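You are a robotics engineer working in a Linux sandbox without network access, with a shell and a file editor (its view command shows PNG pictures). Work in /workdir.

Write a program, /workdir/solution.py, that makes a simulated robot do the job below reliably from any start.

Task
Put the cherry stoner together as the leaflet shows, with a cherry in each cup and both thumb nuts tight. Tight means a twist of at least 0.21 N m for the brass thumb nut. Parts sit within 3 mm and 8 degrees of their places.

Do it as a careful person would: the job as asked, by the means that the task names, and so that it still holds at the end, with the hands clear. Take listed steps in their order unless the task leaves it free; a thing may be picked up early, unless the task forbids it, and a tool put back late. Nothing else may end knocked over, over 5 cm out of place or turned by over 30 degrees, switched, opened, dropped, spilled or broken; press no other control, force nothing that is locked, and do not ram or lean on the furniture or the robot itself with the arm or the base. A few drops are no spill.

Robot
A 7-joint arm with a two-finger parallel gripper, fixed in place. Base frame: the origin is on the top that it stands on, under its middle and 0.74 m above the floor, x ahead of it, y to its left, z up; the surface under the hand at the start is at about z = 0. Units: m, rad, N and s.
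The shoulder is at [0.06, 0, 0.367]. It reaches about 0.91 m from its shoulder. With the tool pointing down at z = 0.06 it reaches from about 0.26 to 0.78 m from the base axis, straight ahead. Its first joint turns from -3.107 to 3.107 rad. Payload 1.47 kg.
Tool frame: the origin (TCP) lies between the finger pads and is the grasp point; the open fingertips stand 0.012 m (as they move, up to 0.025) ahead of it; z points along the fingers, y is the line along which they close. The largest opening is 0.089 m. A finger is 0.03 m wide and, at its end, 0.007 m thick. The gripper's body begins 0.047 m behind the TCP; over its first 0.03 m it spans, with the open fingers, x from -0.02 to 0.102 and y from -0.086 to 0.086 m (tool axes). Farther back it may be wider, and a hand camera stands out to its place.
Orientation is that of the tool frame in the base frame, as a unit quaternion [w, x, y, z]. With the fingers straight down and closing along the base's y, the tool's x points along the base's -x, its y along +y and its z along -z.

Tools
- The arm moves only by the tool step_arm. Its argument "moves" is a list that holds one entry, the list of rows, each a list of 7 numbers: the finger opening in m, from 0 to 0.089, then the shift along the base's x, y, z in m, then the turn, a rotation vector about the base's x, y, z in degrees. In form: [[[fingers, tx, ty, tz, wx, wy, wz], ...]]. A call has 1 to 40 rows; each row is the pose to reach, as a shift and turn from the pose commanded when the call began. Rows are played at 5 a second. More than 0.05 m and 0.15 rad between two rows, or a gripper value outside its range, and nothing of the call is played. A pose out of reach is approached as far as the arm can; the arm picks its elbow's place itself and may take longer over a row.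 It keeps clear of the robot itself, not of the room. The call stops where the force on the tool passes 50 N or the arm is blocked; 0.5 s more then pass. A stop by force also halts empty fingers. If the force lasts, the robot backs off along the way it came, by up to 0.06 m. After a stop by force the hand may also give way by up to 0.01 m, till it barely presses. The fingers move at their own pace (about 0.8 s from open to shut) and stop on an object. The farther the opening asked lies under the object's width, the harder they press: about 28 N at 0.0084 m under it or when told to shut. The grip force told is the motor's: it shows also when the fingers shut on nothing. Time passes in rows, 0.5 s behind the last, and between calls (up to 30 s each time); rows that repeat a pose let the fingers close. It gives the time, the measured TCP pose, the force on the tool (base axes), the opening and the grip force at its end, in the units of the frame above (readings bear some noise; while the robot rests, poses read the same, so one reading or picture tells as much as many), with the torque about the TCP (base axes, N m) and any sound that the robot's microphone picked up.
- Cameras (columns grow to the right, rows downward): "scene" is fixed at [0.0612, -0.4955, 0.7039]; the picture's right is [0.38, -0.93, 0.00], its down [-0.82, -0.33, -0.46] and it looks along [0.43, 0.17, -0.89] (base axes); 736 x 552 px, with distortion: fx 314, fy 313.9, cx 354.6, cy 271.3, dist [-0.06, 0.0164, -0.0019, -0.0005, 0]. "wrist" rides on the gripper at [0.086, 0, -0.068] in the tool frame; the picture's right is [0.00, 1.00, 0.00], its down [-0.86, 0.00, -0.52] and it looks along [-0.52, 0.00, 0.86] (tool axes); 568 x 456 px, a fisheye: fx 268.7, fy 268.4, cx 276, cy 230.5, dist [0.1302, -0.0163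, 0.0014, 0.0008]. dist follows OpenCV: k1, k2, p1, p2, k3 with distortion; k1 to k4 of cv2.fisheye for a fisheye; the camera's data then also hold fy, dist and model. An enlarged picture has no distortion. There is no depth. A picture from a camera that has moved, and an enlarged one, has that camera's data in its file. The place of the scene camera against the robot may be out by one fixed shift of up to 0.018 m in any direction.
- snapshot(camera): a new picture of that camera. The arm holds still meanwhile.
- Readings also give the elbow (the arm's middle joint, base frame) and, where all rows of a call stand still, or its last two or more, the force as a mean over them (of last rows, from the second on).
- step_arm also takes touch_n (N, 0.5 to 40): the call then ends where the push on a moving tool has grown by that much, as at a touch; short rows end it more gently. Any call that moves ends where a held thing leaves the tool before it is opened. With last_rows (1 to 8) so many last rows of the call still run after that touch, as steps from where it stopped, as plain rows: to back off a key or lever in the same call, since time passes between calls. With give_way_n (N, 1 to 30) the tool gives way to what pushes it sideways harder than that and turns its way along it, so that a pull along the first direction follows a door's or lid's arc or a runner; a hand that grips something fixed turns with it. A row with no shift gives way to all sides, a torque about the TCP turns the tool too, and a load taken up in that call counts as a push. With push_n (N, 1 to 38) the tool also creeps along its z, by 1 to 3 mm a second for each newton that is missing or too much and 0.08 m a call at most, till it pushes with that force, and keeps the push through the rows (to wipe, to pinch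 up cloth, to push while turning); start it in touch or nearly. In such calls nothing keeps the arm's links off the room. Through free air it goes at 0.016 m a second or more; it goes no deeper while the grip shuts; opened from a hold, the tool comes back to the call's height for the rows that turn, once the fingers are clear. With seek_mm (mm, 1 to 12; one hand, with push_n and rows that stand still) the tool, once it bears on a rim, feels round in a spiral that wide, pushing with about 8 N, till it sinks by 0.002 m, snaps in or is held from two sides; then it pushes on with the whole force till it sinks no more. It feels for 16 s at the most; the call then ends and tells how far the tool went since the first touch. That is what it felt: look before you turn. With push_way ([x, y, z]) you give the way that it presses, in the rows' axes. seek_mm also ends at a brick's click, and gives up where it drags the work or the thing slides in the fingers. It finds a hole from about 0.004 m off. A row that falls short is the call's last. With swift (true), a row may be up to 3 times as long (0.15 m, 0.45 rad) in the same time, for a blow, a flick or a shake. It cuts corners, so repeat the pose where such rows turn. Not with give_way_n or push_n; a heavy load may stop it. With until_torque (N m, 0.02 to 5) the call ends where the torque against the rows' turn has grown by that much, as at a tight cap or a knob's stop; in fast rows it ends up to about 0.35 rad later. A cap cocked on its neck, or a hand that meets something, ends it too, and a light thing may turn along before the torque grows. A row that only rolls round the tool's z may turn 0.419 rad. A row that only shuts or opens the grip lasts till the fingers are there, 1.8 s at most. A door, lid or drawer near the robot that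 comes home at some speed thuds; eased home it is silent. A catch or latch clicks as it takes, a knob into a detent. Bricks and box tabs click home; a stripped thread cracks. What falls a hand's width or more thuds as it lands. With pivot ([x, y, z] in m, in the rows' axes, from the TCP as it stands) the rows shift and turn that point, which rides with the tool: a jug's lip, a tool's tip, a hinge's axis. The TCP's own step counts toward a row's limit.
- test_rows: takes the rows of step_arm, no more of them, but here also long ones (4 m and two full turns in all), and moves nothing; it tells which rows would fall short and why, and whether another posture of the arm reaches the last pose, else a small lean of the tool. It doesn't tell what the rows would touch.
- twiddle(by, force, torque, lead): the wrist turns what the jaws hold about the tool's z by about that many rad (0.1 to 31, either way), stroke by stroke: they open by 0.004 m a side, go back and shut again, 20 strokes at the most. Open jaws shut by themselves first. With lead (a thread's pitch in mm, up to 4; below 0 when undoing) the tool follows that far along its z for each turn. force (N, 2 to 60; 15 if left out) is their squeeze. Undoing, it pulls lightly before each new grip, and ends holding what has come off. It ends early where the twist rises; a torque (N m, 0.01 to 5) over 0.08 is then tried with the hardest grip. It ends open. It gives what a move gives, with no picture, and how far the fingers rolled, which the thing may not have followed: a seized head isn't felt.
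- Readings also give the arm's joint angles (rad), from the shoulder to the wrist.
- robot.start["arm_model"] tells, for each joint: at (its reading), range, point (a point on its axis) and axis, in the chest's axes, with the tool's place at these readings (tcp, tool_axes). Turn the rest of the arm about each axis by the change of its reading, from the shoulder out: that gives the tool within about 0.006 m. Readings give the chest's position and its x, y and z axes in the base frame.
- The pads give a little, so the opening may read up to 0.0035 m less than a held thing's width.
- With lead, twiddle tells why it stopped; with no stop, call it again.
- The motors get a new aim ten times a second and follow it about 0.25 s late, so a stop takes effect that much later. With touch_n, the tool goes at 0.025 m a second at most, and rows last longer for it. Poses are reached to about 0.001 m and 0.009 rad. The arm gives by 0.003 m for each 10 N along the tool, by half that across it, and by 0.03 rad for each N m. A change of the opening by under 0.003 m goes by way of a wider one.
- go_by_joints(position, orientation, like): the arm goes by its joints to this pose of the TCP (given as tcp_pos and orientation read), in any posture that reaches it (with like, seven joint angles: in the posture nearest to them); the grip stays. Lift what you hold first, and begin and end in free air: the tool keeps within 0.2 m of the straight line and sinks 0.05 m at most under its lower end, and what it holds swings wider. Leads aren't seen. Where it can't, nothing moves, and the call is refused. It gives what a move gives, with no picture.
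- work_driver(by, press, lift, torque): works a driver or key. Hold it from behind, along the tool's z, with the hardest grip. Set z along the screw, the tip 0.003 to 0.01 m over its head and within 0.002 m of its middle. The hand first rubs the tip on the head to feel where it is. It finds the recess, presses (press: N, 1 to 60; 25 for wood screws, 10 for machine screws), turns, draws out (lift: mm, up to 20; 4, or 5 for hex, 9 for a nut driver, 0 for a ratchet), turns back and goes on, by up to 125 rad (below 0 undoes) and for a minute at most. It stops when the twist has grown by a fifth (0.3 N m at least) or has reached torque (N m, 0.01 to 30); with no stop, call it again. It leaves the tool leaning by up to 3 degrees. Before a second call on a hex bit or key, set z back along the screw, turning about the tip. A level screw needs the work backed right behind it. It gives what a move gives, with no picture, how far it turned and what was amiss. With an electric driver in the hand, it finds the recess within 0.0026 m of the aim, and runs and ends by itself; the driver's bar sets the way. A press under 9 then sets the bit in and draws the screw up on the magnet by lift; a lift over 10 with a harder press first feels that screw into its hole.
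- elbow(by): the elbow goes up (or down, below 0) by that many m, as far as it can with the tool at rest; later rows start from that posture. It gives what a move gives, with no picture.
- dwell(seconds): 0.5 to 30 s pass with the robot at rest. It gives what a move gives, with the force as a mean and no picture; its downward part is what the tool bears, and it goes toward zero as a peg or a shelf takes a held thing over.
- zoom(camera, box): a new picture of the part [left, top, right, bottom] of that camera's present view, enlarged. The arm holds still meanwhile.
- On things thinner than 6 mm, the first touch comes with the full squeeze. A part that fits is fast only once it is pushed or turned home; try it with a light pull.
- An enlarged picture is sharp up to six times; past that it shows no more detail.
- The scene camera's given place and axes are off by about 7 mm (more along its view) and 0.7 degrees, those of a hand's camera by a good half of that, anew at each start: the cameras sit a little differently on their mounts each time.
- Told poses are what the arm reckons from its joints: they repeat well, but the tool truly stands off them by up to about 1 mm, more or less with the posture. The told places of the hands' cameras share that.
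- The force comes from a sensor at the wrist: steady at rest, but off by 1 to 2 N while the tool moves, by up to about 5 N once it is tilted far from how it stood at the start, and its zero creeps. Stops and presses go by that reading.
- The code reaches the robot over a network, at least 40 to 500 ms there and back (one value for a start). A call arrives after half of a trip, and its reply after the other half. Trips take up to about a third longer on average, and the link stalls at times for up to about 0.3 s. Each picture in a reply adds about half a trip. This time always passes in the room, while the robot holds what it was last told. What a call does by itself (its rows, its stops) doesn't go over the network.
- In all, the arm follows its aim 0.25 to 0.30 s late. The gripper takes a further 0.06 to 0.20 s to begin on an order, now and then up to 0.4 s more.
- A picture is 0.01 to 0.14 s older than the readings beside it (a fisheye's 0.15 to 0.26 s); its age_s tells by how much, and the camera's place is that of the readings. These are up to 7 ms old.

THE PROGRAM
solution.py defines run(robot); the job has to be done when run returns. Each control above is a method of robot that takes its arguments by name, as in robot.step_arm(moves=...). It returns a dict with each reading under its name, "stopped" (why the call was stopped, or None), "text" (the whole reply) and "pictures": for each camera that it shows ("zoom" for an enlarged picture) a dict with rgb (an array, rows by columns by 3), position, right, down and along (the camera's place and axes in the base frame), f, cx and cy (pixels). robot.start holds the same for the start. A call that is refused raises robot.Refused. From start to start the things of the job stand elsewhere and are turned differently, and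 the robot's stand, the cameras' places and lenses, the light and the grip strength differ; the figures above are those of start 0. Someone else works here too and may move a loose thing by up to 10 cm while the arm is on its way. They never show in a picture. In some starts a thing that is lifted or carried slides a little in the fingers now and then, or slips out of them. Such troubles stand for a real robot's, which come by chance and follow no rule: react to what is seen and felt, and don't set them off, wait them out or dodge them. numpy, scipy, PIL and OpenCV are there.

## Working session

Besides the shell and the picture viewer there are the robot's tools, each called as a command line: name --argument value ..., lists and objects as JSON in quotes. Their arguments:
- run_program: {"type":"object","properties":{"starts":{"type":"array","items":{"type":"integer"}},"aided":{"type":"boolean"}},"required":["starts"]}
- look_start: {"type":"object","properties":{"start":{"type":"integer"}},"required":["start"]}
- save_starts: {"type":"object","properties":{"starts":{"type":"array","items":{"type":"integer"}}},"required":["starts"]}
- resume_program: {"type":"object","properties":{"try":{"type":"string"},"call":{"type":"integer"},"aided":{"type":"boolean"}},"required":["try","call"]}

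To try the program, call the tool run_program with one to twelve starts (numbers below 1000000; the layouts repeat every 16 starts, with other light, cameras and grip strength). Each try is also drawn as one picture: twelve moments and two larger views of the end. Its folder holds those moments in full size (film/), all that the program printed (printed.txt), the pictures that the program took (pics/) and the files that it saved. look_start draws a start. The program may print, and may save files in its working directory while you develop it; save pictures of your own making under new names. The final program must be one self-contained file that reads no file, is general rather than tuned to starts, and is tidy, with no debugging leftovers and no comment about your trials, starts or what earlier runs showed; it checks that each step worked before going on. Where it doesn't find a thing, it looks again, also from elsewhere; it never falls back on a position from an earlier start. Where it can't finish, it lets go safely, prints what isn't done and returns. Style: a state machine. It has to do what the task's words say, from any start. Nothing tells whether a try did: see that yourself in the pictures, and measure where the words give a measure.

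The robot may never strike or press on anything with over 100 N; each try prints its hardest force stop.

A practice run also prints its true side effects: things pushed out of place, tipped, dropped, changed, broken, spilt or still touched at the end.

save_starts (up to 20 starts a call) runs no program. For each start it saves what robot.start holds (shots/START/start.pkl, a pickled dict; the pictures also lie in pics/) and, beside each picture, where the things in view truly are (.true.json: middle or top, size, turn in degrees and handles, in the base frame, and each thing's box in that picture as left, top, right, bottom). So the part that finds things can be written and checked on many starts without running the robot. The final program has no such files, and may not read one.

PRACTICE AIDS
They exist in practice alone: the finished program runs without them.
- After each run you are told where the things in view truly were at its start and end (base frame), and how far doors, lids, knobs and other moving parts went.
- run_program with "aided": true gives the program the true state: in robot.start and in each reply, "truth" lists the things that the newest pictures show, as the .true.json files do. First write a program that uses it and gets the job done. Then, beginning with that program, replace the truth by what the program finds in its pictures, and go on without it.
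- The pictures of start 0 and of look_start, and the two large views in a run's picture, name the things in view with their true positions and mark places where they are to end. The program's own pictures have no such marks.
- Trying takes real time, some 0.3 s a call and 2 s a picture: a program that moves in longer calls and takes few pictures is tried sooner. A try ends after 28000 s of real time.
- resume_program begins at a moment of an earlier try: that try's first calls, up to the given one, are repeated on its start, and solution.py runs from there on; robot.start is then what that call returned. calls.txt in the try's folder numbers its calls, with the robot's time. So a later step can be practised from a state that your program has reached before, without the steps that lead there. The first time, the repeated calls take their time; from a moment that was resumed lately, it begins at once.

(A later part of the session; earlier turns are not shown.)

```bash
cd /workdir && wc -l src/* && cat src/g_machine.py
```

```text
   336 src/a_geom.py
   202 src/b_view.py
   190 src/c_find.py
   210 src/d_arm.py
   303 src/e_scene.py
   213 src/f_plan.py
   488 src/g_machine.py
    49 src/y_debug.py
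  1991 total


# ---------------------------------------------------------------- the job

class Slot:
    """A part's place on the base and how the part goes in, all in mm.

    It is lowered from hover above its place and let go at release above it, or at most short above that.
    ridge is the height of the rim round a pocket.
    """

    def __init__(self, kind, place, hover, release=0.0, short=3.0, ridge=0.0):
        self.kind, self.place, self.filled = kind, pose(np.array(place) * MM), None
        self.hover, self.release, self.short, self.ridge = hover * MM, release * MM, short * MM, ridge * MM


def leaflet_steps():
    posts = [POST_X * side for side in SIDES]
    return [Slot("tub", (0, 0, 10), hover=22, short=4, ridge=7.5), Slot("plate", (0, 0, 46), hover=105),
            *(Slot("cherry", (x, y, 62.3), hover=24, release=4.5) for x, y in CUPS),
            Slot("guard", (0, 0, 52), hover=30, short=4, ridge=6),
            *(Slot("spring", (x, 0, 94.9), hover=88, short=12) for x in posts),
            Slot("head", (0, 0, 83.5), hover=32),
            *(Slot("nut", (x, 0, 135), hover=15, release=8) for x in posts)]


SNUG_TWISTS, TIGHT_TWISTS = (0.07,) * 6, (0.29,) * 4 + (0.25, 0.23)
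CHERRY_OPENINGS, CHERRY_SQUEEZES = np.arange(22.4, 17.5, -0.6) * MM, (0.85, 7.0)
MOST_SETBACKS = 30


class Assembly:
    """The state machine. Each state is a method that returns the next state; a Setback leads to recover."""

    def __init__(self, robot):
        self.arm = Arm(robot)
        self.scene, self.slots = Scene(self.arm), leaflet_steps()
        self.thing = self.slot = self.grip = self.held = self.target = None
        self.setbacks, self.surveys, self.trouble = 0, 0, None

    def run(self):
        state = self.find_base
        while state:
            DEBUG.state(self, state)  #D
            try:
                state = state()
            except OutOfTime:
                self.trouble, state = "the time ran out", self.give_up
            except Exception as trouble:
                DEBUG.log('SETBACK', state.__name__, self.thing and self.thing.kind, str(trouble)[:160], self.arm.tool[:3, 3], '' if isinstance(trouble, Setback) else __import__('traceback').format_exc())  #D
                self.setbacks, self.trouble = self.setbacks + 1, str(trouble)
                state = self.recover if self.setbacks < MOST_SETBACKS else self.give_up

    # ---- getting to know the table

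    def find_base(self):
        arm, scene, ahead = self.arm, self.scene, bearing_of(self.arm.tool[:3, 3])
        arm.unwind()
        for bearing in ahead + np.array([0, 0.6, -0.6, 1.2, -1.2]):
            middle, views = around(0.47, bearing, 0), []
            for side in SIDES:
                scene.move_to(aimed(middle, bearing, 0.05, 0.5) @ pose((0, 0.06 * side, 0)))
                views.append(arm.picture((106, 0, 446, 340)))
            arm.camera.table_colour = np.median([view.image.reshape(-1, 3) for view in views], (0, 1))
            for merit, frame in candidates(Chart(views, middle, 0.4), "base")[:3]:
                base = Thing("base", frame)
                share, base.frame = best_fit(base, [frame], views, (), 6 * MM, False)
                if merit > 0.4 and share > LEAST_SHARE["base"]:
                    scene.base = base
                    scene.fixed.append(base)
                    return self.calibrate
        self.trouble = "the stoner's base was not found"
        return self.give_up

    def calibrate(self):
        """Sees the base from several sides, which gives both its place and the camera's seat on the hand."""
        arm, base, views = self.arm, self.scene.base, []
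        base.frame = flat(*base.position[:2], 0, yaw_of(base.frame))
        for turn, slant, reach in ((-1.4, 0.35, 0.36), (-1.4, -0.1, 0.26), (0, 0.35, 0.3), (0, -0.15, 0.26),
                                   (1.4, -0.1, 0.26), (1.4, 0.35, 0.36), (0.4, 0, 0.45)):
            with contextlib.suppress(Setback):
                self.scene.move_to(aimed(base.position + 0.04 * UP, bearing_of(base.position) + turn, slant, reach))
                views.append(arm.picture_of(base.cloud, 0.015))
        spread = (0.01, 0.01, 0, 0, 0, 0.05)
        share = fit_edges(base, views, spread, reaches=(24, 16, 12, 8, 6, 4, 3, 2, 2), calibrate=True)
        DEBUG.log('base', share, base.position, np.degrees(yaw_of(base.frame)), arm.camera.error * 1000)  #D
        if share < LEAST_SHARE["base"]:
            self.scene.fixed.remove(base)
            self.scene.base = None
            raise Setback("the base could not be measured")
        return self.survey

    def survey(self):
        self.scene.survey(wide=self.surveys % 2 == 1)
        self.surveys += 1
        return self.choose

    # ---- finding a part and taking it

    def frame_of(self, slot):
        return self.scene.base.frame @ slot.place

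    def open_slots(self, kind):
        return [slot for slot in self.slots if slot.kind == kind and not slot.filled]

    def goals(self):
        """The slots that the part may go to, each with the frame at which it is let go; cherries go in order."""
        kind = self.thing.kind
        slots = self.open_slots(kind)[:1 if kind == "cherry" else None]
        if self.slot and self.scene.on_posts(self.thing):
            slots = [self.slot]
        return {slot: raised(self.frame_of(slot), slot.release) for slot in slots}

    def crowds_base(self, thing):
        beyond = np.abs(apply(inverse(self.scene.base.frame), thing.cloud)[:, :2]) - self.scene.base.shape.boxes[0][1, :2]
        return np.linalg.norm(np.maximum(beyond, 0), axis=1).min() < (0.028 if thing.kind in ("nut", "spring") else 0.004)

    def choose(self):
        """Takes up the leaflet's next step; a loose part that lies on the base is set aside first."""
        scene, kind, self.grip = self.scene, next((slot.kind for slot in self.slots if not slot.filled), None), None
        self.arm.straighten()
        if kind is None:
            self.slot = min(self.slots[-2:], key=lambda slot: (slot.filled.times_tightened, slot is self.slot))
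            self.thing = self.slot.filled
            return self.plan if self.thing.times_tightened < 2 else self.inspect
        at_hand, slots = [thing for thing in scene.loose if thing.kind == kind], self.open_slots(kind)
        if not at_hand or (self.surveys == 1 and not self.slots[0].filled and any(map(scene.missing, PARTS))):
            self.trouble = f"no {kind} was found"
            return self.survey if self.surveys < 5 else self.give_up
        for self.thing, self.slot in itertools.product(at_hand, slots):
            if not self.thing.setbacks and distance(self.thing.frame, self.frame_of(self.slot)) < 4 * MM:
                return self.check
        wanted = min(at_hand, key=lambda thing: 0.3 * thing.setbacks + distance(thing.frame, self.frame_of(slots[0]))
                     - 0.5 * is_lying(thing) - self.crowds_base(thing) - 10 * scene.on_posts(thing))
        in_the_way = [thing for thing in scene.loose
                      if thing is not wanted and thing.times_set_aside < 2 and self.crowds_base(thing)]
        self.thing, self.slot = wanted, min(slots, key=lambda slot: distance(wanted.frame, self.frame_of(slot)))
        if in_the_way and not scene.on_posts(wanted):
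            self.thing, self.slot = min(in_the_way, key=lambda thing: thing.setbacks - thing.cloud[:, 2].max()), None
        return self.locate

    def locate(self):
        scene, thing = self.scene, self.thing
        if scene.refit(thing, scene.look_at(thing.cloud)):
            scene.tidy_clutter()
            return self.plan
        scene.strike(thing)
        raise Setback(f"the {thing.kind} is not where it was seen")

    def workable_grip(self, frame, goals):
        """The best grip on the part at frame that the arm can reach and, if there are goals, take on to one."""
        arm, thing, room = self.arm, Thing(self.thing.kind, frame), Room(self.scene, without=[self.thing])
        thing.failed_grips = self.thing.failed_grips
        for grip in room.best_grips(thing, goals):
            held, before = Held(thing, inverse(grip) @ frame), backed(grip, 0.06)
            there = sum(room.route(arm.tool, before, fingers(thing.kind)[0]), []) + [grip, before]
            seats = [target @ inverse(held.upright) for _, target in room.best_placings(held, goals, 3)]
            onwards = [arc(raised(before, 0.06), raised(seat, 0.08)) + [seat] for seat in seats] if goals else [[]]
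            if any(arm.can_follow(there + onward) for onward in onwards):
                return grip
            DEBUG.log('  unreachable', polar(grip), len(seats))  #D
        return None

    def plan(self):
        """Chooses a grip that serves to put the part in its place, else one to set it or a neighbour aside."""
        scene, thing = self.scene, self.thing
        self.grip = self.workable_grip(thing.frame, list(self.goals().values())) if self.slot else None
        if self.grip is None and thing.times_set_aside < 4:
            self.grip, self.slot = self.workable_grip(thing.frame, []), self.slot if scene.on_posts(thing) else None
        if self.grip is not None:
            DEBUG.log('  grip', polar(self.grip), 'gap', Room(scene, without=[thing]).hand_gap([self.grip], fingers(thing.kind)[0]), 'slot', self.slot is not None)  #D
            return self.reach
        neighbours = [other for other in scene.others(thing, 0.2) if other in scene.loose and other.times_set_aside < 2]
        for other in sorted(neighbours, key=lambda other: other.gap_to(thing.cloud, 0.2)):
            if Room(scene, without=[thing, other]).best_grips(thing, most=1):
                self.thing, self.slot = other, None
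                other.times_set_aside += 1
                return self.locate
        if thing.setbacks % 3 == 2 and thing in scene.loose:
            scene.strike(thing)
        raise Setback(f"there is no way to grip the {thing.kind}")

    def confirm(self, view):
        """Checks that the part still lies as it was measured, and moves the grip along with a small change."""
        thing, before, others = self.thing, self.thing.frame, self.scene.others(self.thing)
        if len(view.outline(thing, others)[0]) < 12:
            return
        share = fit_edges(thing, [view], spread_of(thing, 1.5 * MM, True), others, reaches=(9, 6, 4, 3))
        if is_lying(thing):
            thing.frame = thing.frame @ pose((0, 0, -apply(inverse(before), thing.position)[2]))
        DEBUG.log('  confirm', share, (thing.position - before[:3, 3]) * 1000, DEBUG.error(thing))  #D
        if share < 0.8 * LEAST_SHARE[thing.kind] or distance(thing.frame, before) > 3.5 * MM:
            thing.frame = before
            if thing.setbacks % 4 < 3:
                raise Setback(f"the {thing.kind} does not lie as it did")
        self.grip = thing.frame @ inverse(before) @ self.grip

    def reach(self):
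        arm, thing = self.arm, self.thing
        arm.opening = fingers(thing.kind)[0]
        self.scene.move_to(backed(self.grip, 0.06))
        self.confirm(arm.close_up(thing.cloud))
        arm.steady_at(backed(self.grip, 0.06))
        if not arm.feel_to(self.grip, 4) and distance(arm.tool, self.grip) > 2.5 * MM:
            raise Setback(f"the hand met something on its way to the {thing.kind}")
        self.confirm(arm.close_up(thing.cloud))
        arm.steady_at(self.grip)
        return self.grasp

    def grasp(self):
        """Closes the fingers; on a cherry, which bruises, by small steps till it is just held."""
        arm, thing = self.arm, self.thing
        _, width, squeezed, _ = fingers(thing.kind)
        openings, (least, most) = (CHERRY_OPENINGS, CHERRY_SQUEEZES) if thing.kind == "cherry" else ([squeezed], (0, 60))
        for opening in openings:
            arm.set_fingers(opening)
            if arm.squeeze > least:
                break
        DEBUG.log('  shut', arm.opening * 1000, arm.gap * 1000, arm.squeeze)  #D
        if not arm.holds or abs(arm.gap - width) > 4.5 * MM or arm.squeeze > most:
            if not arm.holds and thing in self.scene.loose:
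                self.scene.strike(thing)
            raise Setback(f"the fingers did not close on the {thing.kind} alone")
        if thing.kind == "nut" and self.slot and self.scene.on_posts(thing):
            self.target = raised(self.frame_of(self.slot), self.slot.release)
            return self.tighten
        view = arm.close_up(thing.cloud)
        self.confirm(view)
        planned, off = inverse(self.grip) @ thing.frame, inverse(view.tool) @ self.grip
        hold = pose(off[:3, 3] * (1, 0, 1), turn_of(off) * (0, 1, 0)) @ planned
        self.held = Held(thing, hold, Tracing(Thing(thing.kind, view.tool @ hold), view))
        if self.slot and self.scene.on_posts(thing):
            self.target = min(placings(self.held, self.frame_of(self.slot)),
                              key=lambda placing: angle_between(arm.tool, placing[1]))[0]
            return self.push_home
        return self.lift

    def lift(self):
        arm = self.arm
        ways = filter(arm.can_follow, Room(self.scene, self.held).ways_out(arm.tool, arm.gap))
        if not arm.follow(next(ways, line(arm.tool, backed(arm.tool, 0.05), 5 * MM)), touch_n=14):
            if arm.holds and distance(arm.tool, self.grip) < 0.01:
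                self.held = None
            raise Setback(f"the {self.thing.kind} did not come up")
        self.grip = None
        return self.carry

    # ---- putting it in

    def still_holds(self):
        """A cherry is held too lightly for the grip force to be sure, so it is also looked for between the fingers."""
        arm = self.arm
        if not self.held or arm.holds or self.thing.kind != "cherry":
            return bool(self.held) and arm.holds
        centre = (arm.tool @ self.held.hold)[:3, 3]
        view = arm.close_up(centre[None])
        DEBUG.log('  between', redness(centre, [view]), arm.squeeze)  #D
        return redness(centre, [view]) > 0.35

    def has_slid(self):
        """Whether the part has moved in the fingers; if so, the hold is measured anew."""
        arm, held, kind = self.arm, self.held, self.thing.kind
        if not self.still_holds():
            raise Setback(f"the {kind} slipped out")
        view = arm.close_up(apply(arm.tool @ held.hold, self.thing.shape.cloud))
        kept, slid = (Thing(kind, view.tool @ held.hold, held.tracing) for _ in range(2))
        axes = (view.tool @ pose(turn=(0, np.arctan2(*held.hold[::2, 2]) * (kind == "spring"), 0)))[:3, :3]
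        free = np.r_[1, 1, kind != "spring", [kind != "cherry"] * 2, kind in OUTLINES] * MM
        kept_share = fit_edges(kept, [view], free * (0.3, 0.3, 0.3, 4, 4, 2), axes=axes, reaches=(3, 2.5, 2.5))
        search_edges(slid, [view], free * (3, 0.3, 4, 4, 60, 2), axes=axes, rounds=7, count=600)
        slid_share = fit_edges(slid, [view], free * (1, 0.3, 1, 4, 20, 2), axes=axes, reaches=(4, 3, 2.5, 2.5))
        change = inverse(view.tool) @ slid.frame
        DEBUG.log('  hold', len(held.tracing.edges[0]), kept_share, slid_share, (change - held.hold)[:3, 3] * 1000, np.degrees(turn_of(change @ inverse(held.hold))).round(1), DEBUG.error(Thing(kind, view.tool @ held.hold)), arm.gap * 1000, arm.squeeze)  #D
        if slid_share < max(kept_share + 0.25, 0.55) or held.slides > 5:
            return False
        held.hold, held.slides = change, held.slides + 1
        return True

    def seat(self):
        """The tool's pose when the part is at its target."""
        return self.target @ inverse(self.held.upright)

    def hover(self):
        return raised(self.seat(), self.slot.hover if self.slot else 0.025)

    def targets(self, room):
        """Where the held part could go, the best first: into a slot if it is meant to, else onto open table.

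        A spot from which it can later be taken to its slot comes before the others.
        """
        goals = self.goals()
        for _, target in room.best_placings(self.held, goals.values(), 8) if self.slot else ():
            yield min(goals, key=lambda slot: distance(goals[slot], target)), target
        spots = list(itertools.islice(room.free_spots(self.thing), 60))
        handy = (spot for spot in spots if self.workable_grip(spot, list(goals.values())) is not None)
        for spot in itertools.chain(handy, spots):
            for _, target in room.best_placings(self.held, [spot], 2):
                yield None, target

    def carry(self):
        arm, room = self.arm, Room(self.scene, self.held)
        for self.slot, self.target in self.targets(room):
            legs = room.low_route(arm.tool, self.hover(), arm.gap)
            if arm.can_follow(sum(legs, []) + [self.seat()]):
                DEBUG.log('  seat', polar(self.seat()), 'slot', self.slot is not None, 'top', max([0] + [leg[-1][2, 3] for leg in legs]))  #D
                for leg in legs:
                    arm.travel(leg)
                if self.has_slid():
                    return self.carry
                return self.put_down if not self.slot or self.slot.kind == "cherry" else self.insert
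            DEBUG.log('  unreachable', polar(self.seat()))  #D
        raise Setback(f"there is nowhere to put the {self.thing.kind}")

    def lower(self):
        """Lowers the part till it touches; tells how far it is then over its seat."""
        arm, floor = self.arm, self.seat()[2, 3]
        beyond = -MM if self.thing.kind == "cherry" else 2 * MM
        if arm.tool[2, 3] > floor - beyond + MM:
            arm.feel_to(raised(arm.tool, floor - beyond - arm.tool[2, 3]), 4)
        DEBUG.log('  lowered', (arm.tool[:3, 3] - self.seat()[:3, 3]) * 1000, arm.reply['force'], arm.reply['torque'], (arm.stopped or '')[:60], arm.gap * 1000)  #D
        if not self.still_holds():
            raise Setback(f"the {self.thing.kind} slipped out")
        return arm.tool[2, 3] - floor

    def back_up(self):
        arm = self.arm
        if not arm.feel_to(raised(arm.tool, self.hover()[2, 3] - arm.tool[2, 3]), 14) and not self.still_holds():
            raise Setback(f"the {self.thing.kind} slipped out")
        return arm.tool[2, 3] > self.hover()[2, 3] - 3 * MM

    def put_down(self):
        """Sets a part on the table, or a cherry in its cup."""
        self.arm.steady_at(self.hover())
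        if self.lower() > (9 if self.thing.kind in OUTLINES else 6) * MM:
            self.back_up()
            self.slot = None
            raise Setback(f"something is in the way of the {self.thing.kind}")
        return self.release

    def cornered(self, height, offset, tilt):
        """The tool's pose when the corner by the fingers is lowest, at height and by offset nearer to its ridges."""
        x, y = np.where(inverse(self.held.hold)[:2, 3] < 0, -1, 1)
        corner = self.thing.shape.bounds[1] * (x, y, 0)
        tipped = pose(corner + (x * offset, y * offset, height), (-0.08 * y * tilt, 0.055 * x * tilt, 0)) @ pose(-corner)
        return self.target @ tipped @ inverse(self.held.hold)

    def tip_into_pocket(self):
        """Dips one corner into the pocket, draws it to the ridges there and levels the part."""
        arm, dipped = self.arm, self.slot.ridge - 3 * MM
        above, inside = (self.cornered(height, -2.5 * MM, 1) for height in (self.slot.hover - 6 * MM, dipped))
        arm.travel(line(arm.tool, above, 3 * MM))
        arm.steady_at(above)
        if not arm.feel_to(inside, 4) and distance(arm.tool, inside) > 2 * MM:
            return np.inf
        arm.follow([self.cornered(dipped, offset * MM, 1) for offset in (-1.5, -0.6, 0.2, 0.8, 0.8)]
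                   + [self.cornered(dipped, 0.8 * MM, tilt) for tilt in np.linspace(0.85, 0, 7)]
                   + [self.cornered(dipped - MM, 0.2 * MM, 0)], touch_n=12)
        DEBUG.log('  tipped', (arm.tool[:3, 3] - self.seat()[:3, 3]) * 1000, arm.reply['force'], arm.reply['torque'], (arm.stopped or '')[:60])  #D
        return np.inf if arm.stopped else self.lower()

    def slide_down_posts(self):
        """Lowers the part, and feels for the way on wherever it catches; tells how far it stays over its seat."""
        short = self.lower()
        for _ in range(3):
            if short <= self.slot.short:
                break
            self.arm.seek(7)
            DEBUG.log('  seek', (self.arm.tool[:3, 3] - self.seat()[:3, 3]) * 1000, (self.arm.stopped or '')[:90])  #D
            if np.hypot(*((self.arm.tool @ self.held.hold) - self.target)[:2, 3]) > 5 * MM:
                return np.inf
            short, before = self.lower(), short
            if short > before - MM:
                break
        return short

    def insert(self):
        for _ in range(3):
            self.arm.steady_at(self.hover())
            if (self.tip_into_pocket() if self.slot.ridge else self.slide_down_posts()) <= self.slot.short:
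                return self.tighten if self.slot.kind == "nut" else self.release
            if not self.back_up():
                return self.release
            if self.has_slid():
                return self.carry
        self.slot = None
        raise Setback(f"the {self.thing.kind} does not go in")

    def push_home(self):
        """Levels a part that hangs on the posts and works it down."""
        arm = self.arm
        arm.follow(line(arm.tool, raised(self.seat(), arm.tool[2, 3] - self.seat()[2, 3] + 2 * MM), MM), touch_n=14)
        return self.release if self.slide_down_posts() <= self.slot.short or not self.back_up() else self.insert

    def tighten(self):
        """A nut that is tightened alone levers the far end of the head up, so the first one is left a little slack."""
        alone = len(self.open_slots("nut")) > 1
        fast = any(self.arm.twiddle(25, twist) for twist in (SNUG_TWISTS if alone else TIGHT_TWISTS))
        if fast and alone:
            self.arm.twiddle(-4.5, TIGHT_TWISTS[0])
        self.thing.times_tightened += fast and not alone
        return self.release

    def release(self):
        arm, thing = self.arm, self.thing
        arm.set_fingers(fingers(thing.kind)[3])
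        thing.frame, self.held = raised(self.target, -self.slot.release if self.slot else 0), None
        arm.travel(line(arm.tool, raised(arm.tool, 0.03), 0.008))
        if self.slot:
            return self.check
        thing.times_set_aside += 1
        return self.choose

    def check(self):
        """Looks whether the part sits in its place, and whether the cherries are still in their cups."""
        scene, thing, slot = self.scene, self.thing, self.slot
        views = scene.look_at(thing.cloud)
        shown, right = scene.seating(thing, self.frame_of(slot), views)
        self.vacate(slot)
        scene.loose = [other for other in scene.loose if other is not thing]
        if not right:
            scene.loose += [thing] if shown else []
            raise Setback(f"the {thing.kind} does not sit right")
        slot.filled = thing
        scene.placed.append(thing)
        for cup in [slot for slot in self.slots if slot.kind == "cherry" and slot.filled]:
            crown = cup.filled.cloud[:30]
            if all(view.shows(crown, scene.others(cup.filled)).all() for view in views):
                DEBUG.log('  red', redness(cup.filled.position, views)) if redness(cup.filled.position, views) < 0.7 else 0  #D
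                if redness(cup.filled.position, views) < 0.25:
                    self.vacate(cup)
        return self.choose

    def vacate(self, slot):
        self.scene.placed = [thing for thing in self.scene.placed if thing is not slot.filled]
        slot.filled = None

    # ---- setbacks and the end

    def recover(self):
        """Gets the hand clear, and looks again for the part if it is no longer where it was."""
        arm, scene, thing = self.arm, self.scene, self.thing
        if arm.stopped == FELL_SHORT:
            arm.follow(line(arm.tool, raised(arm.tool, max(0.01, 0.3 - arm.tool[2, 3])), 0.02))
            arm.unwind()
        if thing is None:
            return self.choose if scene.base else self.find_base
        thing.setbacks += 1
        if self.grip is not None:
            thing.failed_grips.append(self.grip)
        if self.still_holds():
            self.slot = self.slot if thing.setbacks % 3 else None
            return self.carry
        if self.held:
            thing.frame, self.held = arm.tool @ self.held.hold, None
            scene.loose = [other for other in scene.loose if other is not thing]
        arm.set_fingers(max(arm.opening, fingers(thing.kind)[3]))
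        if arm.tool[2, 3] < 0.2:
            arm.feel_to(backed(arm.tool, 0.05), 14)
        if thing not in scene.things:
            scene.search_near(thing.position)
        return self.choose

    def inspect(self):
        views = self.scene.look_at(self.scene.base.cloud)
        astray = [slot.kind for slot in self.slots[-3:]
                  if not all(self.scene.seating(slot.filled, self.frame_of(slot), views))]
        print("Not sure of: " + ", ".join(astray) if astray else "The stoner is put together and both nuts are tight.")
        return None

    def give_up(self):
        """Puts down what is held, draws the hand back and tells what is left."""
        arm = self.arm
            if self.held:
                arm.feel_to(raised(arm.tool, 0.03 - arm.tool[2, 3]), 3)
            if self.held or arm.holds:
                arm.set_fingers(fingers(self.thing.kind)[3])
            arm.feel_to(raised(arm.tool, max(0.02, 0.25 - arm.tool[2, 3])), 14)
        left = [slot.kind for slot in self.slots
                if not slot.filled or (slot.kind == "nut" and not slot.filled.times_tightened)]
        print(f"Stopped, since {self.trouble}. Not done:", ", ".join(left))
        return None


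def run(robot):
    robot = DEBUG.begin(robot)  #D
    if robot is None: return  #D
    Assembly(robot).run()
```

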